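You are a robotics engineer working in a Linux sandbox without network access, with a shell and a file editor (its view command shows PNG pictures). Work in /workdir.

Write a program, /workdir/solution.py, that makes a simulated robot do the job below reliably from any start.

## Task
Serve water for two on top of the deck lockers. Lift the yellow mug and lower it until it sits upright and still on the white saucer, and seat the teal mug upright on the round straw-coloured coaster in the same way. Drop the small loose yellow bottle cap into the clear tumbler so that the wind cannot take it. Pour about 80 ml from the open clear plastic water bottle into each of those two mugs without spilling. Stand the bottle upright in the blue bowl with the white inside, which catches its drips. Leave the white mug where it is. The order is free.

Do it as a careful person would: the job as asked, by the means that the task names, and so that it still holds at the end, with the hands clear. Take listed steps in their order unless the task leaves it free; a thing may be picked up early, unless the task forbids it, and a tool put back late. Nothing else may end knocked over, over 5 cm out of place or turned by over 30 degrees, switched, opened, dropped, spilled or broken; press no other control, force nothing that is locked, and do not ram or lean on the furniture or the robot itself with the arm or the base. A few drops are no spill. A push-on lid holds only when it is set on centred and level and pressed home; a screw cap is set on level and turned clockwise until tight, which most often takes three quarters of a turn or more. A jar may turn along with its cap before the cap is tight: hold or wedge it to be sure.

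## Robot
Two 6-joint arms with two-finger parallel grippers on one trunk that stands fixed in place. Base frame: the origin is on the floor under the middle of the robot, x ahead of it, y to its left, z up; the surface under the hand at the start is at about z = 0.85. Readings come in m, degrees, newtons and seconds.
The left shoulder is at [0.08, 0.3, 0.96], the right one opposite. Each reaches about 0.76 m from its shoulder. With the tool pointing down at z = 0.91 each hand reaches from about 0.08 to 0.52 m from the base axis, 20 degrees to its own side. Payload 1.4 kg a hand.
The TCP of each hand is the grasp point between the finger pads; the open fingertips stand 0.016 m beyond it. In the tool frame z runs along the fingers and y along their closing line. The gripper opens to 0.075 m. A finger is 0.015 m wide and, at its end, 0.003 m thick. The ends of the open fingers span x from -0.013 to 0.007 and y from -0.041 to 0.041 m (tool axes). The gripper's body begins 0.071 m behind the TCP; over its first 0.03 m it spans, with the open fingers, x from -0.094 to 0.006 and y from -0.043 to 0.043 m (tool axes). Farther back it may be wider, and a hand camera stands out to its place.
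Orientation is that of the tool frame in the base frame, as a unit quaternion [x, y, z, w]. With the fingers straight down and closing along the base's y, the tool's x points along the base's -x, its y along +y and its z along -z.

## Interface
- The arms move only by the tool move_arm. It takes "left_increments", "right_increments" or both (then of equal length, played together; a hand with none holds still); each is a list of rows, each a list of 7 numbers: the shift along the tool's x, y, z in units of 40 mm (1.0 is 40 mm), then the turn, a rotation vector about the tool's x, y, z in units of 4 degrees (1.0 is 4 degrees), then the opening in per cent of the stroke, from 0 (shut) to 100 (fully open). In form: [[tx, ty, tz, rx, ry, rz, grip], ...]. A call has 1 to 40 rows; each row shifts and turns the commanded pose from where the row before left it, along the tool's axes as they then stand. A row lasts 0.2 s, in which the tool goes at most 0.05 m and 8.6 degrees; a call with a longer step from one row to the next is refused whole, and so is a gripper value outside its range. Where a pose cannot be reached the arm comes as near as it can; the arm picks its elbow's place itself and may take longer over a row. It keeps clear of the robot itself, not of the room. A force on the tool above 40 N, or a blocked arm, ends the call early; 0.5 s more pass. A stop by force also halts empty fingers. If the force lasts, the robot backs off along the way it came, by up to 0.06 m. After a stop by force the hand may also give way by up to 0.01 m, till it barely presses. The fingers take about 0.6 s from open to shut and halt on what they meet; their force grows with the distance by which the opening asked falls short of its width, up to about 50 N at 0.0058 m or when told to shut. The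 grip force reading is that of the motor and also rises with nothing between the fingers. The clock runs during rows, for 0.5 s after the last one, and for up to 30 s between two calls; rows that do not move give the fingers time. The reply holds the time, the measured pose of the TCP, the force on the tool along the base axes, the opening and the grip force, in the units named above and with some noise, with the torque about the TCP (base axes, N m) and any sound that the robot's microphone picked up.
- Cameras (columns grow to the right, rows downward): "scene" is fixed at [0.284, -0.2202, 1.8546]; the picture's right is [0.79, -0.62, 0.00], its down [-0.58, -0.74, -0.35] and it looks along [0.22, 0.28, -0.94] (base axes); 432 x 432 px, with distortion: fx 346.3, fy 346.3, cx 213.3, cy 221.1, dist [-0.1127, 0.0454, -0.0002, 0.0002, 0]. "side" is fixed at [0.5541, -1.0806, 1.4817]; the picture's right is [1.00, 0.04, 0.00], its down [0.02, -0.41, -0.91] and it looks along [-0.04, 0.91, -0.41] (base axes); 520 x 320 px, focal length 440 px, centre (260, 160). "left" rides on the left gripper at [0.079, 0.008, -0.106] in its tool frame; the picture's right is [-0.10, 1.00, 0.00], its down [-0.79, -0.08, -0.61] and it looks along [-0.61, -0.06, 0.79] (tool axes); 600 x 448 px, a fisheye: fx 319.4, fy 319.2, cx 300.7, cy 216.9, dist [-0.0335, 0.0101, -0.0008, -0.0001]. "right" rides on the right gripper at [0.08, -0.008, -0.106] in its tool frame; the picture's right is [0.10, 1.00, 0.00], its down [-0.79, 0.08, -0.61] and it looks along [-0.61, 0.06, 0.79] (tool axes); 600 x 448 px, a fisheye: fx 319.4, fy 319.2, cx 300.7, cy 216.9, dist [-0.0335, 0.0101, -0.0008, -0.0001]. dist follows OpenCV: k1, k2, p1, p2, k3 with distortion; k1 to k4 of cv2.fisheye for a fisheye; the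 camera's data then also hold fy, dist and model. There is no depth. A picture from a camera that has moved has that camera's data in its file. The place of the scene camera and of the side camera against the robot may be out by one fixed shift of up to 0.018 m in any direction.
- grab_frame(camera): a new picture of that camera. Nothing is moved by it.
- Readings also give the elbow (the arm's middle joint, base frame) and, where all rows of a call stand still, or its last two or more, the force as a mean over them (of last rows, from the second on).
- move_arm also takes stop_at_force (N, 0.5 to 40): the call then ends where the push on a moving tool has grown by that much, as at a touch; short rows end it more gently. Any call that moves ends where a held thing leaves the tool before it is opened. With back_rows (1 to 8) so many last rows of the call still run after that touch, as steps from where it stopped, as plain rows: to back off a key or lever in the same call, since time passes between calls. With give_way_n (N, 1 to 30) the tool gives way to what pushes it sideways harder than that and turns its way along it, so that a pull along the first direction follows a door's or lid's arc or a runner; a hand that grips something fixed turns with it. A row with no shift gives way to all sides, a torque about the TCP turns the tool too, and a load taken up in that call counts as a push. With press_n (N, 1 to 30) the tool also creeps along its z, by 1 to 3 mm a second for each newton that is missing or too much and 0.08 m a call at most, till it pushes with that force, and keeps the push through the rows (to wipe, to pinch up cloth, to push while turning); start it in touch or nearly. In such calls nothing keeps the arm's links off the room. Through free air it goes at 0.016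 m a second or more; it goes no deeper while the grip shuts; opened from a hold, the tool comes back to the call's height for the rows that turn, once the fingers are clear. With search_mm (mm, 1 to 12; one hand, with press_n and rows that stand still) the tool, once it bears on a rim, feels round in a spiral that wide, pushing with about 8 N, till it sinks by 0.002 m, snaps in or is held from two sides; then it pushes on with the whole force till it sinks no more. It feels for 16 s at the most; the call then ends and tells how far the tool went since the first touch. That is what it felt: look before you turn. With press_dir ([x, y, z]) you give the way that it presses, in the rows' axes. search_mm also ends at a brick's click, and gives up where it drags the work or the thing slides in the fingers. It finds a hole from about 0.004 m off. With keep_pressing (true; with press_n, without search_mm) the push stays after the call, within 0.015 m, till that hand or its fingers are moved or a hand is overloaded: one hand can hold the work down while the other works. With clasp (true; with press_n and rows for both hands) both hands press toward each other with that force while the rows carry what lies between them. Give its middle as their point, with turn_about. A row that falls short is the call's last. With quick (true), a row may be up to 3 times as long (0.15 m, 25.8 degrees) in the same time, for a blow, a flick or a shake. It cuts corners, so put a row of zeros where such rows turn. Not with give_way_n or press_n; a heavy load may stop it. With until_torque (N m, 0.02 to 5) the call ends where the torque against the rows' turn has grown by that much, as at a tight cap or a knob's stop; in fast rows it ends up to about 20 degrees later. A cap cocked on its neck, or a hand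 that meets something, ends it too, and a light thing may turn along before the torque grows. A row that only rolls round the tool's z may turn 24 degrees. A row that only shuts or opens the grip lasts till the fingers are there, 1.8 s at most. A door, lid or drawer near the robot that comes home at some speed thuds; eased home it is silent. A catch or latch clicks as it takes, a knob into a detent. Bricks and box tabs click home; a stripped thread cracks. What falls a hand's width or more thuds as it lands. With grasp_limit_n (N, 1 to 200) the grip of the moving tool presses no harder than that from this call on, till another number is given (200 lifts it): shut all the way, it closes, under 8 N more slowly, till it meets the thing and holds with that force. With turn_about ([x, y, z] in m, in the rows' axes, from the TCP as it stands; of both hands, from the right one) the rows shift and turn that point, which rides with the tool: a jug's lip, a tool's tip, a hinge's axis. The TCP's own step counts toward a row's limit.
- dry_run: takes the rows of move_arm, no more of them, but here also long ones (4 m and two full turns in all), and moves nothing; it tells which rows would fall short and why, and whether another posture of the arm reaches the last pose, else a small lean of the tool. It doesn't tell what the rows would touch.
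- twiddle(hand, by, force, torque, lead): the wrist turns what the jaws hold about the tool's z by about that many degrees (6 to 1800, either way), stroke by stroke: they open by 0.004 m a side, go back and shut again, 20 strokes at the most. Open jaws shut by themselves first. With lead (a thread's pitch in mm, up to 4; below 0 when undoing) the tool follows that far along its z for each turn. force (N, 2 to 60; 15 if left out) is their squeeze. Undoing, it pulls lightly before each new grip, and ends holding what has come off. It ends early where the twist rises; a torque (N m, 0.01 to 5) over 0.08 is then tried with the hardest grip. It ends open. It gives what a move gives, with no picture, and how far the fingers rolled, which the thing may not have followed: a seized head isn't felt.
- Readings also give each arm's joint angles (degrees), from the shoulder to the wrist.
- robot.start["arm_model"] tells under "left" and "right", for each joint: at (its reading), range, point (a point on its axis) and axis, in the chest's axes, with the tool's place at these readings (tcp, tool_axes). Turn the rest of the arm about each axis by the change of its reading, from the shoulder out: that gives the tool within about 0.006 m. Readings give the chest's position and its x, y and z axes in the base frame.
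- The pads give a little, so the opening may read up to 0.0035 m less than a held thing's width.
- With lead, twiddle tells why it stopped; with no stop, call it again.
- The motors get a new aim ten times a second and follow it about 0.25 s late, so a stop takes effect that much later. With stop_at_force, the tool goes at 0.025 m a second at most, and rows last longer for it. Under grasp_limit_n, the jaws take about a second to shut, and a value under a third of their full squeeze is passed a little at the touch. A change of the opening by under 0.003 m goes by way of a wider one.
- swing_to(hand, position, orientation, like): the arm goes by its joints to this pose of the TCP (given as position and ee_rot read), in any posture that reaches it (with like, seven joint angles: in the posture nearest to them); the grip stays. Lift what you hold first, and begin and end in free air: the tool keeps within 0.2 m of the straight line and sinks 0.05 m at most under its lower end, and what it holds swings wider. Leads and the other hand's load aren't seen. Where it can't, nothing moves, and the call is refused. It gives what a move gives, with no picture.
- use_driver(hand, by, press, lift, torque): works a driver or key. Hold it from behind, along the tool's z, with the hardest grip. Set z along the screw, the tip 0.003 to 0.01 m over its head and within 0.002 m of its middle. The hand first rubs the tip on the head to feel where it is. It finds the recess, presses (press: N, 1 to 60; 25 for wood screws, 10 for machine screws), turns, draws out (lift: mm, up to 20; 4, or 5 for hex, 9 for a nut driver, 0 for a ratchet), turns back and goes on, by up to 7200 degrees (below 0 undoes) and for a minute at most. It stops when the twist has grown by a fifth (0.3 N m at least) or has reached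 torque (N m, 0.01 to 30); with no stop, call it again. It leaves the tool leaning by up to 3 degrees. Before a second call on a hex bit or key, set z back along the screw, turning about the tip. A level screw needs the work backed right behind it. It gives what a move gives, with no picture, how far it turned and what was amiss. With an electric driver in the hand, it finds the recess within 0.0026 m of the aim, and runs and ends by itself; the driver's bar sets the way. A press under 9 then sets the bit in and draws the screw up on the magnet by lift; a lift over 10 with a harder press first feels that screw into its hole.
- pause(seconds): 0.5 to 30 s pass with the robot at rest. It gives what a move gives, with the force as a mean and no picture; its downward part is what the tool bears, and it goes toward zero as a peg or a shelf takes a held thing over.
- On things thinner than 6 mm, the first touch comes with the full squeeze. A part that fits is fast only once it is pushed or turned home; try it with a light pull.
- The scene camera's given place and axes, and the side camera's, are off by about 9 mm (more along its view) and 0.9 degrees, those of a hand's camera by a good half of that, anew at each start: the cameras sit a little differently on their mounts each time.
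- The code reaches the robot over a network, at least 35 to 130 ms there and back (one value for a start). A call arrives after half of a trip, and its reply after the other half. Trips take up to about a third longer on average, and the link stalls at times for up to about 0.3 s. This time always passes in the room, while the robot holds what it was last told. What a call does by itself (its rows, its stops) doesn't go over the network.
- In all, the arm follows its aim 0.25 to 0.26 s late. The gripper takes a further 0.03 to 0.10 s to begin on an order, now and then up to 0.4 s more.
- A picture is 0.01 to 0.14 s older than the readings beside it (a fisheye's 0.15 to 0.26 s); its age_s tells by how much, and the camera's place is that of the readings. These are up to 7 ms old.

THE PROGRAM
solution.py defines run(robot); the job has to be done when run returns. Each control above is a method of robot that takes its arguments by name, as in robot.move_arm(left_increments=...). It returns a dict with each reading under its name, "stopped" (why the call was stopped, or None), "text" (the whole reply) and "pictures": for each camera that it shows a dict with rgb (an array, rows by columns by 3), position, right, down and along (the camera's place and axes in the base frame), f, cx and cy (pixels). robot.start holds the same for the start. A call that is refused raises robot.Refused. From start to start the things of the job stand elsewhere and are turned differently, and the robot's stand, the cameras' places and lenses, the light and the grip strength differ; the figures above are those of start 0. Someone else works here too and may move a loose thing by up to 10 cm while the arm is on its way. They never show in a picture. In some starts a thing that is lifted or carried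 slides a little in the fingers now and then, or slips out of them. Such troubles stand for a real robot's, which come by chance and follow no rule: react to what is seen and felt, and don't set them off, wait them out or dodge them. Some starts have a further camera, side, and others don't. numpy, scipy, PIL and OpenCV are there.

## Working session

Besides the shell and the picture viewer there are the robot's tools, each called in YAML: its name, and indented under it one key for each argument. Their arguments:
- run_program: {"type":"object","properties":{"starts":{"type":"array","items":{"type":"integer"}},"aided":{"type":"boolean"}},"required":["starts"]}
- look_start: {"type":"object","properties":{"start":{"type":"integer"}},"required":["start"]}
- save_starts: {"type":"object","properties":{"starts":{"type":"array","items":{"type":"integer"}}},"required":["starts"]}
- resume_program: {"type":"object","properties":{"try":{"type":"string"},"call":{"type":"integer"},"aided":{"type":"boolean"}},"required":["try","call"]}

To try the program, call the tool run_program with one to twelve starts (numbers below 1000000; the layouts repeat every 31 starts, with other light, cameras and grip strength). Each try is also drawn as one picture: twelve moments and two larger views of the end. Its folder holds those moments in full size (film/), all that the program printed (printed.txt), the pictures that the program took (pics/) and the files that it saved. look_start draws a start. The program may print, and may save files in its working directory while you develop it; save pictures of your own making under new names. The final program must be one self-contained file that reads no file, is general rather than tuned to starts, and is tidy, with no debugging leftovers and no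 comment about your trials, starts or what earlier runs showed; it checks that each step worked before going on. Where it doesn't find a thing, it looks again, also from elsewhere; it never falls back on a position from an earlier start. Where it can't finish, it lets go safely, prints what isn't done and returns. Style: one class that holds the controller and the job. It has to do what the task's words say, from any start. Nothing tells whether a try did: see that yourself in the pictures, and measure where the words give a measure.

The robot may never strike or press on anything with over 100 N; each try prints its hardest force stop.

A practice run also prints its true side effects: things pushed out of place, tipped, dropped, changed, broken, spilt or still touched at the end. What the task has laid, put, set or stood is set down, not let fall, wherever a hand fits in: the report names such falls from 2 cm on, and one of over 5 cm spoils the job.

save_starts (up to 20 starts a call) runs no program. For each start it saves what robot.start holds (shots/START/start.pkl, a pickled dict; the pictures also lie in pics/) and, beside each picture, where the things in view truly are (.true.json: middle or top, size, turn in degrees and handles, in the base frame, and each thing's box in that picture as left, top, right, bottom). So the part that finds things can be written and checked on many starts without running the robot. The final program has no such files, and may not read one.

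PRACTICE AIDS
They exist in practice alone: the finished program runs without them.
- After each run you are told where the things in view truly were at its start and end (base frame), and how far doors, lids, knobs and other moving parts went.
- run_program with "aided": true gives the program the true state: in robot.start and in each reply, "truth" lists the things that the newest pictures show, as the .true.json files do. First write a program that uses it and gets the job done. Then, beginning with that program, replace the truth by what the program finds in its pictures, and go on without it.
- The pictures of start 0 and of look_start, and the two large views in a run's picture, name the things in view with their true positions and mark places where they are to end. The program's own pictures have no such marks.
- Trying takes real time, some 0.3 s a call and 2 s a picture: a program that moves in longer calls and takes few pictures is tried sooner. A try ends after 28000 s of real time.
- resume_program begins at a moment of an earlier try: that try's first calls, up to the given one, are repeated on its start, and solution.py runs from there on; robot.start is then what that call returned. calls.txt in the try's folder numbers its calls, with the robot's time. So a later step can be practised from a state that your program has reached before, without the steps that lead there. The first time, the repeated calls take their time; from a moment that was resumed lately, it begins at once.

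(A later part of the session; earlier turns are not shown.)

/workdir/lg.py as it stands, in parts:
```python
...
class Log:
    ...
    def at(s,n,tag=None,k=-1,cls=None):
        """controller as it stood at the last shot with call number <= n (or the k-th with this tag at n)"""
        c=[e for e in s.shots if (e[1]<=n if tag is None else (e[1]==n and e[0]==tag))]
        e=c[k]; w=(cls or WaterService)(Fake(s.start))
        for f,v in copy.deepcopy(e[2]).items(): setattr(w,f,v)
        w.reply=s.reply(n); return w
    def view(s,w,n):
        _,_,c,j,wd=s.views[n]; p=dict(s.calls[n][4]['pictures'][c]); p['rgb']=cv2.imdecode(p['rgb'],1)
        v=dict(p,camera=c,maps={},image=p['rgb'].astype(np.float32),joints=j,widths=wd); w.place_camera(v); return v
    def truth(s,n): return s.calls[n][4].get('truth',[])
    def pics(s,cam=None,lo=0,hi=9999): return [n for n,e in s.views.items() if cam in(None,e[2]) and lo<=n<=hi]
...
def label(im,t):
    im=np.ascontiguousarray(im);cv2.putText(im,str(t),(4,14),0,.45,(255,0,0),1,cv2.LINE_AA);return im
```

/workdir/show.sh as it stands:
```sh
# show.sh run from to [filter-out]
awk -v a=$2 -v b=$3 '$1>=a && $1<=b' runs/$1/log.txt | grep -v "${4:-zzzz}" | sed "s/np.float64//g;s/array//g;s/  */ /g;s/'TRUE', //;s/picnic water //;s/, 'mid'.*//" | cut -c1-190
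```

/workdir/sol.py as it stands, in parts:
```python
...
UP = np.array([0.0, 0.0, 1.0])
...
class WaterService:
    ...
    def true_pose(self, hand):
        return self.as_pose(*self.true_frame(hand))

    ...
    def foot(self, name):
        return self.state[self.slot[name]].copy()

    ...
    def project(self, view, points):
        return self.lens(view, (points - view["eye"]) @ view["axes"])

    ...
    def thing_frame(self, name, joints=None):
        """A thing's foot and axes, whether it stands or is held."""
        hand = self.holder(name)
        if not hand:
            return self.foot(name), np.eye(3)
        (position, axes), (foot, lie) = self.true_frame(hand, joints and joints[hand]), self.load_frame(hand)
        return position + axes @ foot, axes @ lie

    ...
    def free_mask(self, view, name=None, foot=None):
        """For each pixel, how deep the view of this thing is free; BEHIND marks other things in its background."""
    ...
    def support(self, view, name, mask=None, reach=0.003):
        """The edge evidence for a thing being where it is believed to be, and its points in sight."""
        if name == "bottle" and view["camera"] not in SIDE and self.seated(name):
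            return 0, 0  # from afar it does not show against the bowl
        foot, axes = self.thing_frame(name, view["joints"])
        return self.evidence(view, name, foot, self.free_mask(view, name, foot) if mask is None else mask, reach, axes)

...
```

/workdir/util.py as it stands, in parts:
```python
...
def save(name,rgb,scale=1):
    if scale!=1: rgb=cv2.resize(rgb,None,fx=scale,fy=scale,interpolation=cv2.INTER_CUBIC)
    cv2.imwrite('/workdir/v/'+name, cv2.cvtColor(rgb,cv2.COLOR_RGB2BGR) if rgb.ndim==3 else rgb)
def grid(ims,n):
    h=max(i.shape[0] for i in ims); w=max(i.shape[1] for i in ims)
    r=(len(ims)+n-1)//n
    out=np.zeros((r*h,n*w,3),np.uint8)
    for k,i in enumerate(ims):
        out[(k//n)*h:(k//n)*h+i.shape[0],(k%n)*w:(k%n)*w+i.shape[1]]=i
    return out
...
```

```bash
cd /workdir; bash show.sh 022_start108 0 60 'settle\|travel' | head -70
```

```text
 3 5.7 calibrate_mount .
 3 5.7 -> True
 7 15.7 calibrate_mount .
 7 15.7 -> True
 8 19.9 survey
 10 19.9 locate bowl True [0. 0. 0.] [ 468.6 -221.3 850. ]
 10 19.9 locate saucer True [0. 0. 0.] [583.6 265.8 850. ]
 10 19.9 locate yellow mug True [0. 0. 0.] [571.1 405.2 850. ]
 10 19.9 locate teal mug True [0. 0. 0.] [432.9 135.2 850. ]
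 10 19.9 locate coaster True [0. 0. 0.] [673.6 25.8 850. ]
 10 19.9 locate cap True [0. 0. 0.] [451.7 417.7 850. ]
 16 31.2 look left bow73 sau99 yel80 tea85 coa85 cap98
 16 31.2 look right bow95 sau99 yel48 tea48 coa15 cap78
 16 31.2 look scene bow93 sau99 yel73 tea69 coa91 cap98
 16 31.2 look side bow94 sau99 yel57 tea52 coa93 cap84
 16 31.2 locate bowl True [ 472.3 -226.4 850. ] [ 472.2 -226.4 850. ]
 16 31.2 locate saucer True [582.6 260.6 850. ] [582.8 260.9 850. ]
 16 31.2 locate yellow mug True [568.6 401.6 850. ] [568.4 401.1 850. ]
 16 31.2 locate teal mug True [433.5 131.6 850. ] [433.8 131.5 850. ]
 16 31.2 locate coaster True [674.6 24.5 850. ] [674.5 24.3 850. ]
 16 31.2 locate bottle True [0. 0. 0.] [510.1 -41.7 850. ]
 16 31.2 locate white mug True [0. 0. 0.] [ 698.1 -277. 850. ]
 16 31.2 locate cap True [447.9 412. 850. ] [448.3 411.8 850. ]
 16 31.2 locate tumbler True [0. 0. 0.] [433.3 332.1 850. ]
 16 31.2 things bow [ 472.2 -226.2] sau [582.8 260.8] yel [568.3 401.6] tea [433.7 131.7] coa [674.5 24.5] bot [510. -41.5] whi [ 698.1 -276.9] cap [448.5 411.8] tum [433.3 332.1]
 16 31.2 seat cap
 16 31.2 pick cap [433.3 332.1 930. ] None
 16 31.2 plan_grasp cap [433.3 332.1 930. ]
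 16 31.2 -> ['left', ([ 64. , 70. , -30.4]), (0.4514007207095343), (0.09199999999999997)]
 20 65.7 look left sau99 yel89 cap98 tum94
 20 65.7 look scene bow93 sau99 yel72 tea65 coa91 bot42 whi98 cap99 tum99
 22 70.0 look left yel84 tum48
 22 70.0 !! RuntimeError('the cap is not where it was')
 22 70.0 !! RuntimeError('the cap is not where it was')
 22 70.0 recover
 23 73.5 survey
 29 82.8 look left bow76 sau99 yel85 tea86 coa87 bot77 cap98 tum98
 29 82.8 look right bow96 sau99 yel47 tea47 bot71 whi37 tum39
 29 82.8 things bow [ 472.8 -226.4] sau [583.2 260.4] yel [568.7 401.3] tea [434.1 131.6] coa [674.8 24.1] bot [510.5 -41.8] whi [ 698.3 -277.1] cap [448.8 411.4] tum [433.8 331.8]
 29 82.8 seat cap
 29 82.8 pick cap [433.8 331.8 930. ] None
 29 82.8 plan_grasp cap [433.8 331.8 930. ]
 29 82.8 -> ['left', ([ 64. , 70. , -46.5]), (0.45372145591762303), (0.09199999999999997)]
 33 92.8 look left sau99 yel92 cap97 tum94
 33 92.8 look scene bow93 sau99 yel73 tea71 coa91 bot44 whi98 tum99
 35 97.1 look left yel85
 35 97.1 !! RuntimeError('the cap is not where it was')
 35 97.1 !! RuntimeError('the cap is not where it was')
 35 97.1 recover
 36 100.7 survey
 44 109.2 look left bow76 sau99 yel85 tea85 coa86 bot77 cap97 tum97
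 44 109.2 look right bow95 sau99 yel45 tea47 bot70 whi32 tum40
 44 109.2 look scene bow93 sau99 yel73 tea71 coa91 bot42 whi98 cap98 tum99
 44 109.2 look side bow94 sau99 yel58 tea58 coa93 bot70 whi95 tum68
 44 109.2 things bow [ 472.6 -226.4] sau [583.2 260.2] yel [569. 401.] tea [434.1 131.6] coa [674.8 24. ] bot [510.4 -41.5] whi [ 698.4 -276.9] cap [448.8 411.5] tum [433.8 331.3]
 44 109.2 seat cap
 44 109.2 pick cap [433.8 331.3 929.9] None
 44 109.2 plan_grasp cap [433.8 331.3 929.9]
 44 109.2 -> ['left', ([63.4, 70. , 57.3]), (0.4830220557394417), (0.09267939537070735)]
 48 121.6 look left yel86 cap97 tum87
 48 121.6 look scene bow93 sau99 yel72 tea70 coa91 bot43 whi98 cap99 tum99
 50 125.7 look left yel78
 50 125.7 !! RuntimeError('the cap is not where it was')
 50 125.7 !! RuntimeError('the cap is not where it was')
 50 125.7 recover
 51 129.5 survey
 57 138.5 look left bow77 sau99 yel85 tea86 coa87 bot75 cap97 tum95
 57 138.5 look right bow96 sau99 yel47 tea49 bot72 whi35 tum43
 57 138.5 things bow [ 473. -226.4] sau [583.2 260.2] yel [568.8 401.1] tea [434.4 131.4] coa [674.8 24.1] bot [510.5 -41.8] whi [ 698.5 -277.1] cap [449. 411.3] tum [433.9 331.6]
 57 138.5 prepare teal mug
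```

View /workdir/runs/022_start108/film.png

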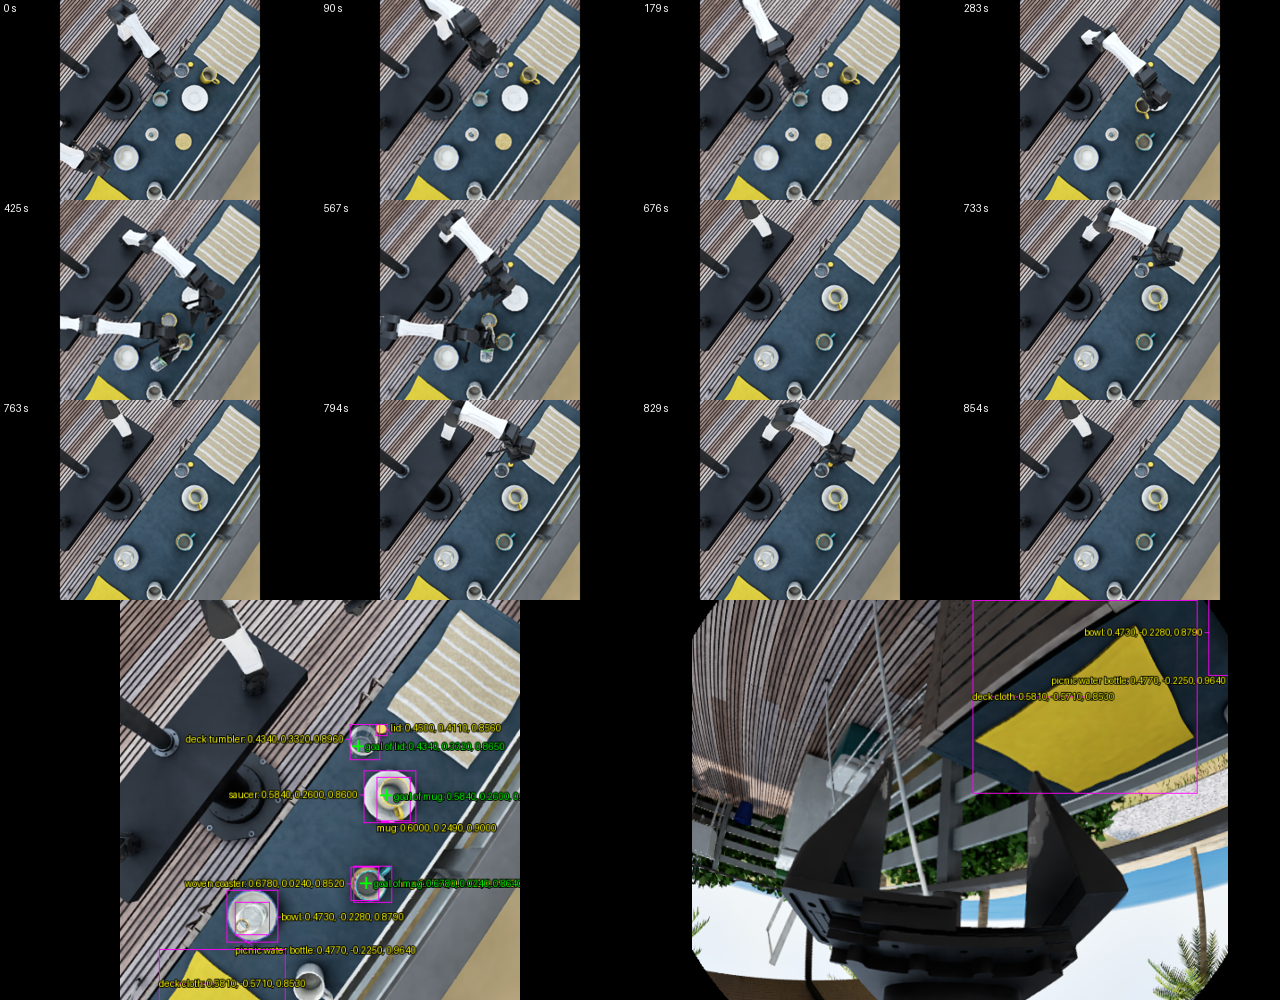

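```bash
cd /workdir; cat > t20.py <<'E'
from lg import *
L=Log('022_start108');ims=[]
for n in (22,35):
    w=L.at(n,'after',0);v=L.view(w,n)
    m=w.free_mask(v,'cap',w.foot('cap'))
    im=v['rgb'].copy();im[m<0.01]=(im[m<0.01]*0.6+[80,0,0]).clip(0,255)
    p=w.project(v,w.foot('cap')+0.01*UP);cv2.circle(im,tuple(map(int,p)),3,(0,255,0),-1)
    ims.append(im);print(w.support(v,'cap'),np.degrees(w.true_pose('left')[3:]),w.true_pose('left')[:3]*1000,v['widths'],w.mount['left'][0]*1000)
save('a.png',grid(ims,2))
E
python t20.py; bash show.sh 022_start108 57 80 'settle\|travel' | head -40
```

```text
(np.float32(0.0), np.int64(0)) [63.  70.  -1.4] [447.3 413.3 905.1] {'left': 0.0552, 'right': 0.0747} [  77.7    8.4 -104. ]
(np.float32(0.0), np.int64(0)) [64.5 69.8 -0.2] [448.3 413.3 904. ] {'left': 0.0552, 'right': 0.0747} [  77.7    8.4 -104. ]
 57 138.5 look left bow77 sau99 yel85 tea86 coa87 bot75 cap97 tum95
 57 138.5 look right bow96 sau99 yel47 tea49 bot72 whi35 tum43
 57 138.5 things bow [ 473. -226.4] sau [583.2 260.2] yel [568.8 401.1] tea [434.4 131.4] coa [674.8 24.1] bot [510.5 -41.8] whi [ 698.5 -277.1] cap [449. 411.3] tum [433.9 331.6]
 57 138.5 prepare teal mug
 57 138.5 plan_pour teal mug [674.8 24.1 855. ] . 0.016
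 57 138.5 -> [([18.6, 87.5, 2.2]), ([ 673.6, 105.6, 1104. , -46.1, 15.3, -107.8]), '.']
 57 138.5 plan_grasp teal mug [674.8 24.1 855. ]
 57 138.5 -> ['left', ([-30.9, 26.1, -16.7]), (0.24907283618918652), (0.0050000000000000044)]
 57 138.5 seat teal mug .
 57 138.5 pick teal mug [674.8 24.1 855. ] .
 62 148.1 look left bow16 sau99 yel83 tea89 coa92 bot90
 62 148.1 look scene bow93 sau99 yel73 tea71 coa91 bot42 whi98 cap98 tum99
 62 148.1 look side bow95 sau99 yel58 tea57 coa93 bot71 whi95 tum69
 64 153.4 look left bot95
 64 153.4 !! RuntimeError('the teal mug is not where it was')
 64 153.4 !! RuntimeError('the teal mug is not where it was')
 64 153.4 !! RuntimeError('the teal mug is not where it was')
 64 153.4 recover
 65 158.8 survey
 71 168.1 look left bow75 sau99 yel84 tea83 coa85 bot78 cap97 tum97
 71 168.1 look right bow96 sau99 yel48 tea50 bot70 whi41 tum42
 71 168.1 things bow [ 472.2 -226.3] sau [582.8 260.5] yel [568.3 401.3] tea [433.8 131.7] coa [674.3 24.3] bot [510. -41.5] whi [ 698. -276.6] cap [448.4 411.5] tum [433.3 331.9]
 71 168.1 prepare teal mug
 71 168.1 plan_pour teal mug [674.3 24.3 855. ] . 0.016
 71 168.1 -> [([22.6, 89.9, 2. ]), ([ 680.4, 97.3, 1053.4, -46.8, 21.4, -119.9]), '.']
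 71 168.1 plan_grasp teal mug [674.3 24.3 855. ]
 71 168.1 -> ['left', ([-23.7, 26.2, -56.3]), (0.25355346051294947), (0.0050000000000000044)]
 71 168.1 seat teal mug .
 71 168.1 pick teal mug [674.3 24.3 855. ] .
 76 178.8 look left bow19 sau99 yel78 tea89 coa91 bot88
 76 178.8 look scene bow93 sau99 yel74 tea72 coa91 bot43 whi98 cap98 tum99
 76 178.8 look side bow95 sau99 yel58 tea56 coa93 bot71 whi95 tum68
 78 184.0 look left tea86 bot93
```

View /workdir/v/a.png

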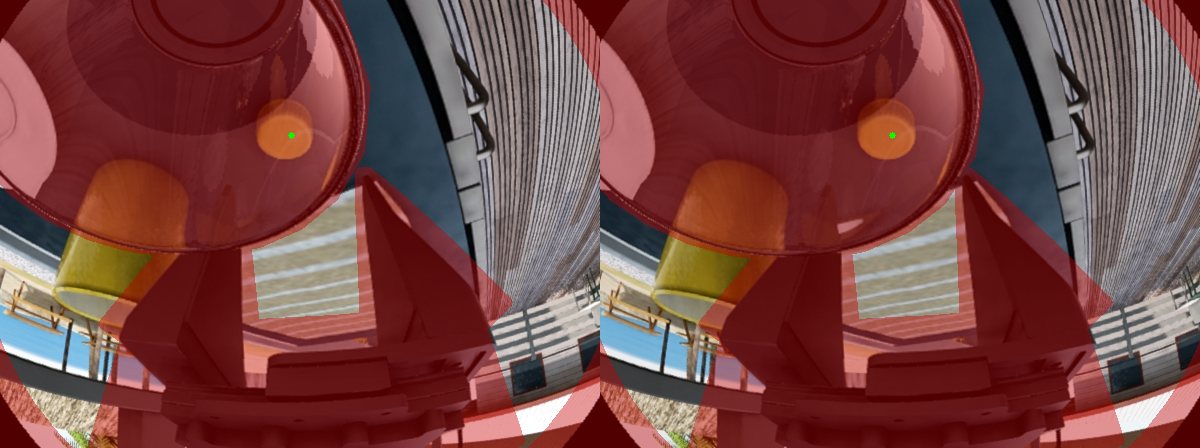

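```bash
cd /workdir; cat > t20.py <<'E'
from lg import *
L=Log(sys.argv[1]);ims=[];name=sys.argv[2]
for n in map(int,sys.argv[3:]):
    e=[x for x in L.shots if x[0]=='after' and x[1]>=n][0]
    w=L.at(e[1],'after',0);v=L.view(w,n)
    f=w.thing_frame(name,v['joints'])[0]
    m=w.free_mask(v,name,f)
    im=v['rgb'].copy();im[m<0.01]=(im[m<0.01]*0.6+[80,0,0]).clip(0,255)
    p=w.project(v,f+0.01*UP);cv2.circle(im,tuple(map(int,p)),3,(0,255,0),-1)
    ims.append(label(cv2.resize(im,(600,448)),n));print(w.support(v,name))
save('a.png',grid(ims,2))
E
python t20.py 022_start108 'teal mug' 64 78; bash show.sh 022_start113 60 110 'settle\|travel' | head -60
```

```text
(np.float32(8.57261), np.int64(9))
(np.float32(12.15012), np.int64(14))
 62 137.6 SLID yellow mug
 63 137.6 look left bow43 coa88 bot53 yel91
 63 137.6 look scene bow95 sau99 tea72 coa91 bot46 yel78
 63 137.6 look side bow97 sau99 tea60 coa94 bot70 whi99 yel71
 63 137.6 load yellow mug foot [621.1 60.1 51.4] tilt [-3.5 3.6] inhand [71.9 31.3 45.4] [-47. 3.9 -32.6] W 2.7 w 8.0 ('mug', [0.604, 0.069, 0.945], 'tilt', 5, [0.896, 0.995]
 63 137.6 plan_placing left [520.6 59. 850. ]
 63 137.6 -> [([-27.6, 0. ]), (0.034999997794628146)]
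 68 143.4 look left tea52 coa80 bot72 yel95
 68 143.4 look scene bow95 sau99 tea73 coa92 bot45 tum99 yel77
 68 143.4 look right sau99 tea93 bot18 yel90
 68 143.4 look side bow97 sau99 tea61 coa94 bot71 whi99 tum69 yel74
 68 143.4 load yellow mug foot [520.9 58.9 21.5] tilt [ 1. -1.] inhand [71.2 31.6 44.6] [-47.2 3.4 -32.4] W 2.7 w 8.0 ('mug', [0.506, 0.065, 0.916], 'tilt', 2, [0.87, 0.962]
 68 143.4 plan_placing left [520.6 59. 850. ]
 68 143.4 -> [([-27.6, 0. ]), (0.034999997794628146)]
 77 154.0 look left tea53 coa82 bot68 yel95
 77 154.0 look scene bow95 sau99 tea73 coa92 bot46 tum99 yel79
 77 154.0 look right sau99 tea94 bot20 yel89
 77 154.0 look side bow97 sau99 tea60 coa94 bot71 whi99 tum73 yel74
 77 154.0 load yellow mug foot [520.4 59.5 17.1] tilt [-0.4 -0.1] inhand [70.4 31.6 43.8] [-47.3 3.1 -32.2] W 2.7 w 8.0 ('mug', [0.504, 0.066, 0.911], 'tilt', 2, [0.865, 0.957]
 79 161.2 lower left [505.7 26. 928.9 -27.6 34.2 3.8]
 80 164.2 -> width 0.0079 50.0 err [ 1.2 -1.6 1.6] [522.4 56.5 -0.7]
 80 164.2 step_back left
 80 164.2 grip left 0.04 5
 81 165.9 -> width 0.0398 0.1 err [-0.2 -1. 1.1] None
 86 168.1 look left sau99 tea60 coa90 bot70 yel75
 86 168.1 look scene bow95 sau99 tea74 coa92 bot46 tum99 yel76
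 86 168.1 look right sau99 tea94 bot16 yel86
 86 168.1 look side bow97 sau99 tea60 coa94 bot71 whi99 tum93 yel78
 86 168.1 fill teal mug
 86 168.1 pick bottle [ 720.3 -260.8 856.9]
 86 168.1 plan_grasp bottle [ 720.3 -260.8 856.9]
 86 168.1 -> ['right', ([64.2, 12.2, 46. ]), (1.2220068389595302), (0.05899999999999994)]
 90 181.3 look right tea73 bot49 yel65
 90 181.3 look scene bow95 sau99 tea76 coa92 bot46 tum99 yel80
 92 186.4 look right tea79 coa93 bot54 yel82
 96 192.2 look right tea82 coa92 bot50 yel79
 97 195.7 grip right 0.0 7
 98 197.9 -> width 0.0592 49.7 err [ 0.8 -0.6 0.1] None
 98 197.9 lift right 4.6
101 201.5 look right tea72 yel81 bot53
101 201.5 load bottle foot [ 551.5 -175.1 15.7] tilt [1. 0.2] inhand [107.6 1.3 20. ] [-56. 0.3 -12.2] W 3.9 w 59.1 ('bottle', [0.559, -0.17, 0.972], 'tilt', 1, [0.865, 1.079]
103 205.4 plan_pour teal mug [ 457.1 -162.1 850. ] . 0.01
103 205.4 -> [([25.7, 85. , 2. ]), ([ 512.9, -114.6, 1049.8, -68.6, 14.1, -119.7]), '.']
104 209.0 !! RuntimeError('the right hand lost its load')
104 209.0 !! RuntimeError('the right hand lost its load')
104 209.0 recover
104 209.0 step_back right
104 209.0 grip right 0.075 5
105 210.7 -> width 0.0749 0.0 err [-0.9 0.9 -0.8] None
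109 213.3 locate bottle False [ 520.5 -244.1 850. ] [ 520.5 -244.1 850. ]
109 213.3 look right tea71 yel72 bot0
109 213.3 look scene bow95 sau99 tea77 coa92 tum99 yel81 bot0
109 213.3 look side bow97 sau99 tea72 coa95 whi99 tum60 yel74 bot-5
110 222.8 survey
```

View /workdir/v/a.png

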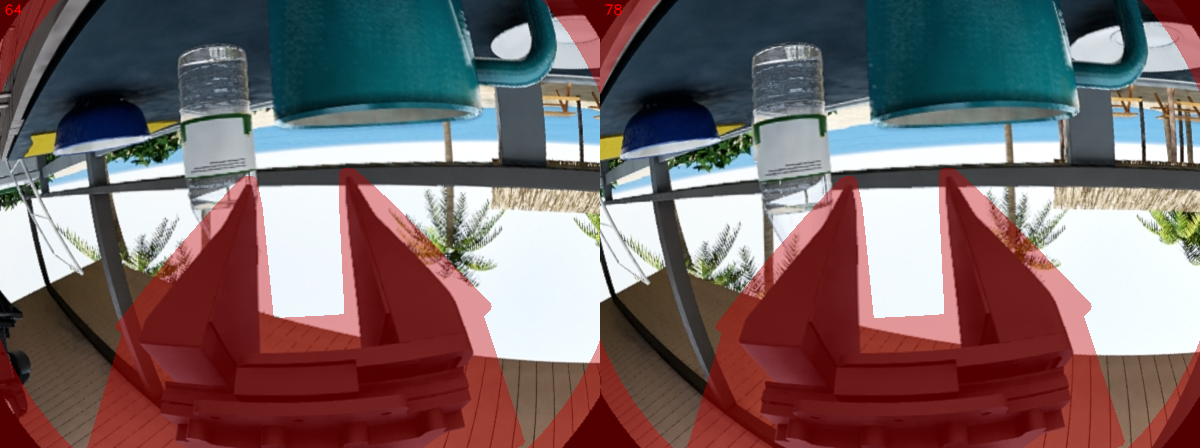

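```bash
cd /workdir; cat > t21.py <<'E'
from lg import *
L=Log(sys.argv[1])
for n in map(int,sys.argv[2:]):
    e=L.calls[n];r=e[4];k=e[3]
    print(n,e[2],{a:(len(b) if isinstance(b,list) else b) for a,b in k.items()}); print('  ',r['text'][:700].replace('\n',' | '))
E
python t21.py 022_start113 103 104; bash show.sh 022_start113 101 105 | head -20; ls runs/022_start113/film; python - <<'E'
from lg import *
L=Log('022_start113')
for n in (101,107,108,109):
    print(n,[(t['name'][:9],t['centre'],t.get('tilt')) for t in L.truth(n)])
E
```

```text
103 move_arm {'right_increments': 2}
   t: 205.4 | left_position: [0.2314, 0.5442, 1.1007] | left_ee_rot: [-0.448, 0.855, 0.124, 0.232] | left_wrist_force: [-0.4, -2.0, -2.2] | left_ft_torque: [0.07, 0.0, 0.05] | left_width: 0.0398 | left_gripper_force: 0.1 | left_joint angles: [-54.7, -7.3, 0.0, 85.7, 71.1, 90.5, 0.4] | left_elbow: [0.0524, 0.2885, 1.2196] | right_position: [0.5582, -0.1719, 0.9847] | right_ee_rot: [-0.414, 0.66, 0.347, 0.523] | right_wrist_force: [-0.3, 0.5, -5.7] | right_ft_torque: [-0.03, -0.02, -0.02] | right_width: 0.0591 | right_gripper_force: 49.2 | right_joint angles: [-1.6, 26.7, 0.0, 99.5, -6.9, 25.7, -25.4] | right_elbow: [0.1978, -0.3057, 1.1985] | right joints allow a turn about the tool's z of: [140.0, -90.0] | chest position: [0.0001
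104 move_arm {'right_increments': 10}
   t: 209.0 | left_position: [0.2314, 0.5442, 1.1007] | left_ee_rot: [-0.448, 0.855, 0.124, 0.232] | left_wrist_force: [-0.7, -1.4, -2.9] | left_ft_torque: [0.01, -0.03, 0.02] | left_width: 0.0398 | left_gripper_force: 0.0 | left_joint angles: [-54.7, -7.3, 0.0, 85.7, 71.2, 90.5, 0.4] | left_elbow: [0.0524, 0.2885, 1.2196] | right_position: [0.5155, -0.2422, 1.016] | right_ee_rot: [-0.319, 0.681, 0.241, 0.614] | right_wrist_force: [2.0, 0.4, 1.1] | right_ft_torque: [0.13, 0.05, 0.05] | right_width: 0.0408 | right_gripper_force: 47.8 | right_joint angles: [-9.2, 8.0, 0.0, 125.1, -30.0, 34.9, -14.5] | right_elbow: [0.1157, -0.3102, 1.2206] | right joints allow a turn about the tool's z of: [130.0, -100.0] | chest position: [0.0, -0
101 201.5 look right tea72 yel81 bot53
101 201.5 load bottle foot [ 551.5 -175.1 15.7] tilt [1. 0.2] inhand [107.6 1.3 20. ] [-56. 0.3 -12.2] W 3.9 w 59.1 ('bottle', [0.559, -0.17, 0.972], 'tilt', 1, [0.865, 1.079]
103 205.4 settle right [ -0.8 0. -10.3] -> [-0.8 -0.2 -3.4] 1 trim [ 0. -0.9 -0.3 0. 0. -0.1]
103 205.4 plan_pour teal mug [ 457.1 -162.1 850. ] . 0.01
103 205.4 -> [([25.7, 85. , 2. ]), ([ 512.9, -114.6, 1049.8, -68.6, 14.1, -119.7]), '.']
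103 205.4 travel right [ 451.3 -273.9 995.1 25.7 12.3 0.3]
104 209.0 !! RuntimeError('the right hand lost its load')
104 209.0 !! RuntimeError('the right hand lost its load')
104 209.0 recover
104 209.0 step_back right
104 209.0 grip right 0.075 5
105 210.7 -> width 0.0749 0.0 err [-0.9 0.9 -0.8] None
00_0s.png
01_90s.png
02_154s.png
03_253s.png
04_394s.png
05_517s.png
06_686s.png
07_793s.png
08_919s.png
09_930s.png
10_1026s.png
11_1102s.png
101 [('mug', [0.455, -0.142, 0.894], 0), ('woven coa', [0.686, -0.081, 0.852], 0), ('lid', [0.469, 0.167, 0.868], 0), ('deck tumb', [0.466, 0.169, 0.896], 0), ('mug', [0.508, 0.064, 0.894], 0), ('saucer', [0.67, 0.094, 0.86], 0), ('picnic wa', [0.559, -0.17, 0.972], 1), ('bowl', [0.724, -0.255, 0.879], 0), ('mug', [0.759, -0.42, 0.894], 0), ('picnic ma', [0.579, 0.579, 0.852], None)]
107 [('mug', [0.455, -0.142, 0.894], 0), ('woven coa', [0.686, -0.081, 0.852], 0), ('lid', [0.469, 0.167, 0.868], 0), ('deck tumb', [0.466, 0.169, 0.896], 0), ('mug', [0.508, 0.064, 0.894], 0), ('saucer', [0.67, 0.094, 0.86], 0), ('picnic wa', [0.439, -0.273, 0.881], 90), ('bowl', [0.724, -0.255, 0.879], 0), ('mug', [0.759, -0.42, 0.894], 0), ('picnic ma', [0.579, 0.579, 0.852], None), ('deck clot', [0.581, -0.671, 0.853], None)]
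108 [('mug', [0.455, -0.142, 0.894], 0), ('woven coa', [0.686, -0.081, 0.852], 0), ('lid', [0.469, 0.167, 0.868], 0), ('deck tumb', [0.466, 0.169, 0.896], 0), ('mug', [0.508, 0.064, 0.894], 0), ('saucer', [0.67, 0.094, 0.86], 0), ('picnic wa', [0.439, -0.273, 0.881], 90), ('bowl', [0.724, -0.255, 0.879], 0), ('mug', [0.759, -0.42, 0.894], 0), ('picnic ma', [0.579, 0.579, 0.852], None), ('deck clot', [0.581, -0.671, 0.853], None)]
109 [('mug', [0.455, -0.142, 0.894], 0), ('woven coa', [0.686, -0.081, 0.852], 0), ('lid', [0.469, 0.167, 0.868], 0), ('deck tumb', [0.466, 0.169, 0.896], 0), ('mug', [0.508, 0.064, 0.894], 0), ('saucer', [0.67, 0.094, 0.86], 0), ('picnic wa', [0.439, -0.273, 0.881], 90), ('bowl', [0.724, -0.255, 0.879], 0), ('mug', [0.759, -0.42, 0.894], 0), ('picnic ma', [0.579, 0.579, 0.852], None), ('deck clot', [0.581, -0.671, 0.853], None)]
```

```bash
cd /workdir; cat resume.py; grep -n '!!' runs/022_start109/log.txt | cut -c1-100 | uniq -f3; bash show.sh 022_start109 40 82 'settle\|look s\|locate\|plan_pl\|  -> \[' | head -60
```

```text
import pickle, copy
np.set_printoptions(precision=1, suppress=True, linewidth=200)
def restored(robot, run, n, cls=None):
    start, log = pickle.load(open('/workdir/runs/%s/log.pkl' % run, 'rb'))
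    class F: pass
    f = F(); f.start = start
    w = (cls or WaterService)(f); w.robot = robot
    shot = [e for e in log if e[0] not in ('call', 'view') and e[1] == n][-1]
    for k, v in shot[2].items(): setattr(w, k, v)
    w.reply = [e[4] for e in log if e[0] == 'call' and e[1] <= n and 'left_position' in e[4]][-1]
    return w
110: 67 144.4     !! RuntimeError('the right arm stopped: stopped in row 9 (right hand): the held th
111: 67 144.4    !! RuntimeError('the right arm stopped: stopped in row 9 (right hand): the held thi
112: 67 144.4   !! RuntimeError('the right arm stopped: stopped in row 9 (right hand): the held thin
113: 67 144.4  !! RuntimeError('the right arm stopped: stopped in row 9 (right hand): the held thing
513:355 706.3   !! RuntimeError('the yellow mug is not over its place')
 41 95.3 step_back left
 41 95.3 grip left 0.039 5
 42 96.9 -> width 0.0386 0.0 err [0. 0.2 0.1] None
 46 98.9 look left bow25 sau99 yel82 tea74 bot73 tum96 cap85
 46 98.9 things bow [ 511.2 -254.5] sau [603.3 161.4] yel [688.7 311.2] tea [509.6 -1.3] coa [639.6 -83.6] bot [ 534.3 -123.1] whi [ 711.2 -374.2] tum [465.9 176.8]
 46 98.9 prepare teal mug
 46 98.9 plan_pour teal mug [639.6 -83.6 855. ] . 0.016
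 46 98.9 plan_grasp teal mug [639.6 -83.6 855. ]
 46 98.9 seat teal mug .
 46 98.9 pick teal mug [639.6 -83.6 855. ] .
 46 98.9 travel left [ 241.3 542.8 1098.1 54.6 59.9 -2.7]
 47 107.0 travel right [494. 31. 969. 33.6 31.8 0. ]
 50 111.6 look right bow95 sau99 yel77 tea73 bot67 tum64
 50 111.6 travel right [492.9 29.7 969. 33.6 31.8 0. ]
 52 115.7 look right sau99 yel82 tea51 tum67
 57 121.7 look right yel72 tea88
 58 124.1 grip right 0.0 7
 59 126.5 -> width 0.0095 58.6 err [ 1.3 -0.2 1.3] None
 59 126.5 lift right 2.5
 62 130.1 look right yel70 tea89
 62 130.1 load teal mug foot [501.3 -3.7 11.8] tilt [ 2.8 -0.4] inhand [ 71.9 -31.3 37.4] [-48.8 -1.9 -29.9] W 3.0 w 9.5 ('mug', [0.499, -0.018, 0.906], 'tilt', 1, [0.86, 0.951]
 64 133.4 place right .
 64 133.4 travel left [ 618.4 122.3 1142.1 -71. 13.6 73.6]
 65 141.1 travel right [647. -50.4 961.8 -5.5 31.5 -2.2]
 67 144.4 SWING right stopped in row 9 (right hand): the held thing left z 995 -> 995
 67 144.4 !! RuntimeError('the right arm stopped: stopped in row 9 (right hand): the held thing left the tool; the commanded pose is now the measured one')
 67 144.4 !! RuntimeError('the right arm stopped: stopped in row 9 (right hand): the held thing left the tool; the commanded pose is now the measured one')
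 67 144.4 !! RuntimeError('the right arm stopped: stopped in row 9 (right hand): the held thing left the tool; the commanded pose is now the measured one')
 67 144.4 !! RuntimeError('the right arm stopped: stopped in row 9 (right hand): the held thing left the tool; the commanded pose is now the measured one')
 67 144.4 recover
 67 144.4 step_back right
 67 144.4 grip right 0.04 5
 68 146.0 -> width 0.0399 0.0 err [-0.1 -0.4 -0.1] None
 72 148.2 look right yel75 tea56
 72 148.2 travel left [ 238. 541.2 1097.4 54.9 60.3 -2.3]
 73 159.9 travel right [ 235.5 -539.5 1091.6 -53.2 61.8 -1.6]
 74 165.2 survey
 76 165.2 travel left [ 358.4 245.2 1117.6 -10.1 66.3 -2.3]
 77 171.3 travel right [ 358.4 -250.9 1113.7 11.8 67.8 -1.2]
 80 174.8 look left bow84 sau99 yel80 coa86 bot73 tum98 tea78
 80 174.8 look right bow97 sau99 yel59 bot76 whi78 tum70 tea57
 80 174.8 things bow [ 509.9 -255.1] sau [601.8 161.8] yel [686.7 311.2] coa [638.3 -83.4] bot [ 532.6 -123.4] whi [ 710.4 -374. ] tum [463.4 176.3] tea [531.9 73.3]
 80 174.8 prepare teal mug
 80 174.8 plan_pour teal mug [638.3 -83.4 855. ] . 0.016
 80 174.8 plan_grasp teal mug [638.3 -83.4 855. ]
 80 174.8 seat teal mug .
 80 174.8 pick teal mug [638.3 -83.4 855. ] .
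 80 174.8 travel left [ 239.6 543. 1099.7 54.2 59.5 -3.2]
 81 183.0 travel right [508.8 100.6 969.4 47. 33.5 0. ]
```

View /workdir/runs/022_start109/film.png

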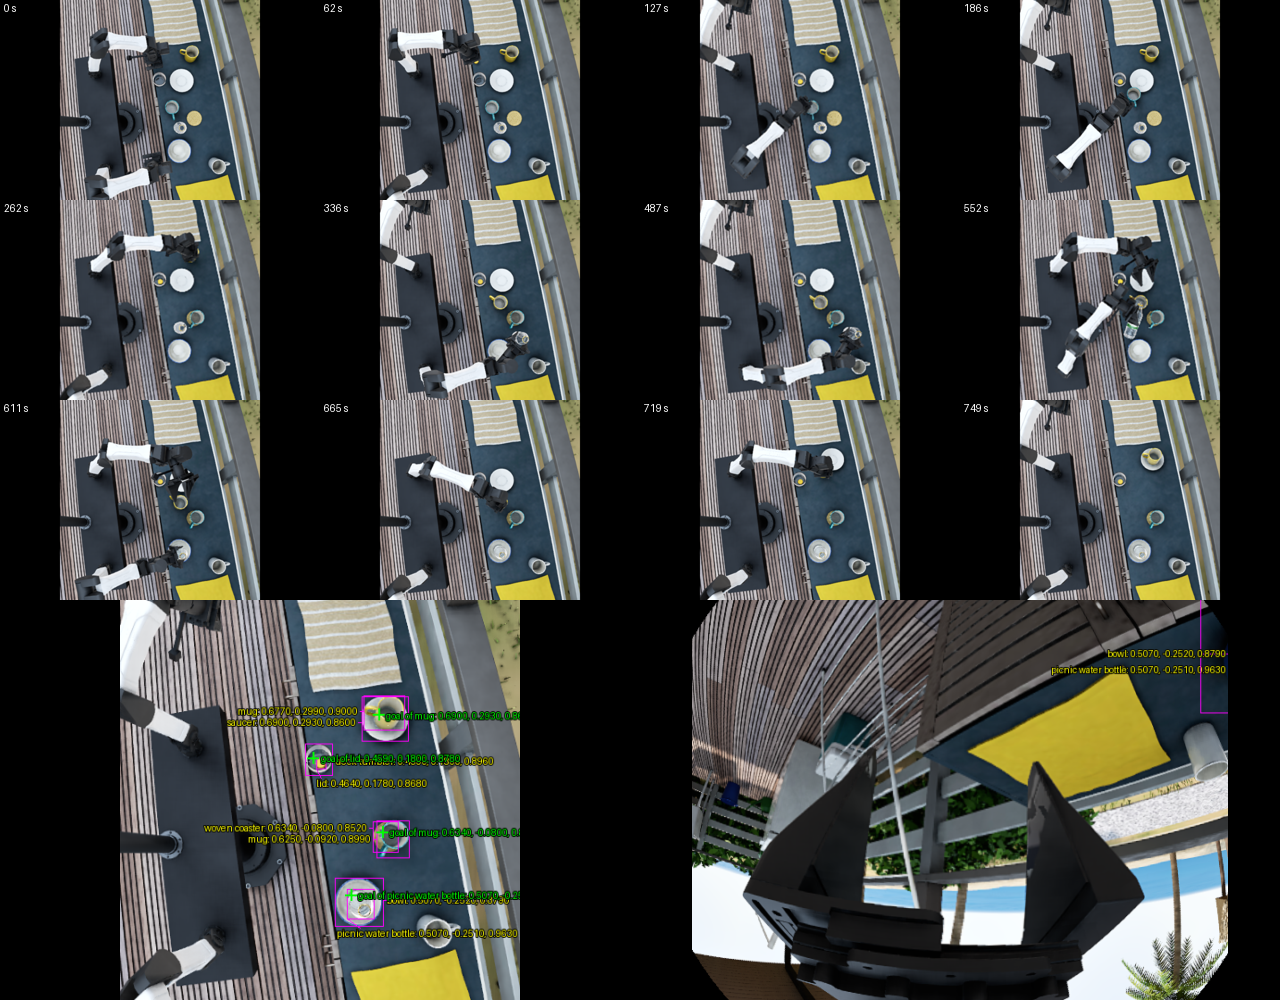

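```bash
cd /workdir; bash show.sh 022_start109 330 385 'look side\|plan_pl' | cut -c1-170 | head -80; python - <<'E'
from lg import *
L=Log('022_start109')
for n in L.pics(None,330,380):
    print(n,L.views[n][2],[(t['name'][:4],t['centre'],t.get('tilt')) for t in L.truth(n) if t['name']=='saucer' or (t['name']=='mug' and t['centre'][1]>0)])
E
```

```text
330 676.7 settle left [-2.7 -6.3 -1.3] -> [-2.7 -6.3 -1.3] 0 trim [0. 0. 0. 0. 0. 0.]
331 676.7 SLID yellow mug
333 676.7 look left coa73 tea51 bot63 yel63
333 676.7 look scene bow94 sau-10 coa78 whi98 tum53 tea68
333 676.7 load yellow mug foot [609.1 208.2 44.1] tilt [ 5.6 -1.9] inhand [51.6 31.2 55.2] [-39.6 4.5 -41.2] W 3.1 w 3.4 ('mug', [0.597, 0.216, 0.91], 'tilt', 3, [0.864, 
333 676.7 -> [([-29.1, 0. ]), (0.02517693117260933)]
337 684.4 settle left [-6.2 -2. -3.8] -> [-1.4 0.2 -1.4] 3 trim [ 0.3 0.4 -1.2 -1.8 0. 0.9]
337 684.4 settle left [-1.4 0.2 -1.4] -> [-1.4 0.2 -1.4] 0 trim [ 0.3 0.4 -1.2 -1.8 0. 0.9]
338 684.4 SLID yellow mug
340 684.4 SLID yellow mug 0.01
340 684.4 look left sau0 coa76 tum91 tea55 bot61 yel81
340 684.4 look scene bow94 sau-11 coa78 whi98 tum53 tea69 yel85
340 684.4 load yellow mug foot [626.2 200.1 17.9] tilt [-2.4 5.3] inhand [62. 26.4 82.5] [-35.6 7.1 -44.3] W 3.1 w 3.4 ('mug', [0.605, 0.218, 0.91], 'tilt', 6, [0.859, 0.
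340 684.4 -> [([-9.1, 0. ]), (0.030001788839697837)]
340 684.4 travel left [605.7 173.6 996.1 -9.1 50.7 11.3]
341 690.2 settle left [-3.8 3.1 4.6] -> [-3.8 3.1 4.6] 0 trim [0. 0. 0. 0. 0. 0.]
342 690.2 look left coa80 tea68 yel91
342 690.2 load yellow mug foot [617.6 216.4 53.4] tilt [-0.2 -0.2] inhand [61.7 26.3 82.7] [-35.5 7.1 -44.4] W 3.1 w 3.4 ('mug', [0.596, 0.226, 0.946], 'tilt', 1, [0.9, 0
342 690.2 -> [([-9.1, 0. ]), (0.030001788839697837)]
345 694.4 settle left [-3.2 3.8 6.2] -> [-1.6 0.8 -0.9] 2 trim [-0.2 1.2 -1.2 -0.2 -0.4 0.3]
349 699.4 settle left [ 0.6 -3.1 -0.7] -> [-0.5 -1.2 -2.7] 3 trim [ 0.3 0.2 -0.5 -0.4 -0.3 0.9]
352 699.4 locate saucer True [620.9 209.7 850. ] [695. 288.9 850. ]
352 699.4 look left sau90 coa81 tea59 yel90
352 699.4 look scene bow94 sau99 coa78 whi98 tum46 tea68
352 699.4 load yellow mug foot [621.3 205.8 14.8] tilt [-0.3 0.5] inhand [60.6 26.9 83.4] [-35. 6.9 -44.8] W 2.9 w 3.5 ('mug', [0.599, 0.215, 0.909], 'tilt', 1, [0.864, 0
352 699.4 lift left 2.9144216777028236
355 706.3 look left sau99 coa83 tea67 yel89
355 706.3 load yellow mug foot [616.6 208.6 27.2] tilt [0.6 0.1] inhand [61.3 26.5 83.1] [-35.4 7. -44.5] W 3.5 w 3.5 ('mug', [0.596, 0.218, 0.922], 'tilt', 1, [0.877, 0.
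355 706.3 !! RuntimeError('the yellow mug is not over its place')
355 706.3 !! RuntimeError('the yellow mug is not over its place')
355 706.3 recover
355 706.3 survey
357 706.3 travel right [ 358.8 -250.8 1113.8 11.4 67.4 -1.8]
360 712.0 look left sau99 coa81 tea64 yel89
360 712.0 look right bow97 coa71 whi90 tum73 tea62 bot48 yel72
360 712.0 load yellow mug foot [617.4 208.2 27.4] tilt [-0. 0.2] inhand [60.9 26.5 83.6] [-35. 7. -44.8] W 3.5 w 3.5 ('mug', [0.596, 0.218, 0.922], 'tilt', 1, [0.877, 0.9
360 712.0 things bow [ 509. -254.6] sau [695.2 288.8] coa [637.1 -83.5] whi [ 709.7 -374. ] tum [463.1 177.3] tea [639.4 -82. ] bot [ 507.6 -253.5]
360 712.0 seat yellow mug
360 712.0 -> [([-11., 6.]), (0.030791431173682212)]
360 712.0 pick yellow mug [695.2 288.8 856. ] None
360 712.0 place left .
360 712.0 -> [([-11., 6.]), (0.030791431173682212)]
360 712.0 travel right [ 234.6 -538.4 1094.5 -54.4 61.2 -2.4]
361 718.4 -> [([-11., 6.]), (0.030791431173682212)]
361 718.4 travel left [668.6 255.3 998.9 -11. 45.5 11.3]
363 718.4 look left sau99 coa81 tea63 yel90
363 718.4 look scene bow94 sau99 coa79 whi98 tum49 tea67
363 718.4 load yellow mug foot [616.8 208.6 27.8] tilt [0.4 0.1] inhand [61.3 26.6 83.1] [-35.3 7. -44.6] W 3.5 w 3.5 ('mug', [0.596, 0.218, 0.922], 'tilt', 1, [0.877, 0.
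363 718.4 -> [([-7., 6.]), (0.030793815359473228)]
363 718.4 travel left [670.6 253.5 998.7 -7. 45.1 11.2]
364 722.9 settle left [-5.6 1.6 9.6] -> [-5.6 1.6 9.6] 0 trim [0. 0. 0. 0. 0. 0.]
365 722.9 look left tea55 yel88
365 722.9 load yellow mug foot [682.2 290.9 58.3] tilt [-6.1 0.6] inhand [61.3 26.8 82.7] [-35.4 6.9 -44.5] W 3.5 w 3.5 ('mug', [0.656, 0.299, 0.95], 'tilt', 7, [0.898, 1
365 722.9 -> [([-7., 6.]), (0.030795424684882163)]
367 726.1 settle left [-6.5 1.3 10.1] -> [-2.7 0.4 -0.2] 1 trim [ 0.1 1.2 -1.2 -0.2 -0.6 0.6]
371 730.9 settle left [-0.9 0.3 8. ] -> [-2.3 0.3 -3. ] 3 trim [ 0.1 1.2 -1.2 0.6 -0.7 0.6]
372 730.9 look left sau99 tea51 yel88
372 730.9 load yellow mug foot [691.9 289.1 20.5] tilt [-5.5 0.7] inhand [61.3 26.8 82.7] [-35.5 6.9 -44.4] W 3.3 w 3.5 ('mug', [0.667, 0.298, 0.912], 'tilt', 6, [0.861, 
375 735.4 settle left [-2.8 -0.1 -1.6] -> [-0.3 -0.2 -1.3] 2 trim [ 0.2 1.2 -1.2 -0.2 -0.8 0.6]
375 735.4 lower left [670.8 253.7 955.5 -7. 44.9 11. ]
376 738.4 -> width 0.0034 58.0 err [ 1.8 -1.3 -0.6] [698. 286.6 7.4]
376 738.4 step_back left
376 738.4 grip left 0.04 5
377 740.0 -> width 0.0401 0.1 err [-2.8 -0. -4.6] None
380 742.2 look left tea50 yel89
380 742.2 look scene bow94 sau99 coa80 whi98 tum53 tea68
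380 742.2 things bow [ 508.4 -254.7] sau [695.1 288.8] coa [637.5 -83.7] whi [ 709.5 -374.3] tum [462.9 176.5] tea [640.6 -82.4] bot [ 507.5 -253.7] yel [696.8 290.4]
380 742.2 let_go left
380 742.2 travel left [ 241.1 542.8 1098.4 53.7 60. -3.6]
381 748.7 let_go right
383 748.7 look scene bow94 sau99 coa80 whi98 tum54 tea68 yel66
331 left [('mug', [0.597, 0.216, 0.91], 3), ('sauc', [0.685, 0.288, 0.86], 0)]
332 scene [('mug', [0.597, 0.216, 0.91], 3), ('sauc', [0.685, 0.288, 0.86], 0)]
333 side [('mug', [0.597, 0.216, 0.91], 3), ('sauc', [0.685, 0.288, 0.86], 0)]
338 left [('mug', [0.605, 0.218, 0.91], 6), ('sauc', [0.691, 0.292, 0.861], 1)]
339 scene [('mug', [0.605, 0.218, 0.91], 6), ('sauc', [0.691, 0.292, 0.861], 1)]
340 side [('mug', [0.605, 0.218, 0.91], 6), ('sauc', [0.691, 0.292, 0.861], 2)]
342 left [('mug', [0.596, 0.226, 0.946], 1), ('sauc', [0.69, 0.292, 0.86], 0)]
350 left [('mug', [0.599, 0.215, 0.909], 1), ('sauc', [0.69, 0.293, 0.86], 0)]
351 scene [('mug', [0.599, 0.215, 0.909], 1), ('sauc', [0.69, 0.293, 0.86], 0)]
352 side [('mug', [0.599, 0.215, 0.909], 1), ('sauc', [0.69, 0.293, 0.86], 0)]
355 left [('mug', [0.596, 0.218, 0.922], 1), ('sauc', [0.69, 0.293, 0.86], 0)]
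356 scene [('mug', [0.596, 0.218, 0.922], 1), ('sauc', [0.69, 0.293, 0.86], 0)]
357 side [('mug', [0.596, 0.218, 0.922], 1), ('sauc', [0.69, 0.293, 0.86], 0)]
359 left [('mug', [0.596, 0.218, 0.922], 1), ('sauc', [0.69, 0.293, 0.86], 0)]
360 right [('mug', [0.596, 0.218, 0.922], 1), ('sauc', [0.69, 0.293, 0.86], 0)]
362 left [('mug', [0.596, 0.218, 0.922], 1), ('sauc', [0.69, 0.293, 0.86], 0)]
363 scene [('mug', [0.596, 0.218, 0.922], 1), ('sauc', [0.69, 0.293, 0.86], 0)]
365 left [('mug', [0.656, 0.299, 0.95], 7), ('sauc', [0.69, 0.293, 0.86], 0)]
372 left [('mug', [0.667, 0.298, 0.912], 6), ('sauc', [0.69, 0.293, 0.86], 0)]
379 left [('mug', [0.677, 0.299, 0.9], 0), ('sauc', [0.69, 0.293, 0.86], 0)]
380 scene [('mug', [0.677, 0.299, 0.9], 0), ('sauc', [0.69, 0.293, 0.86], 0)]
```

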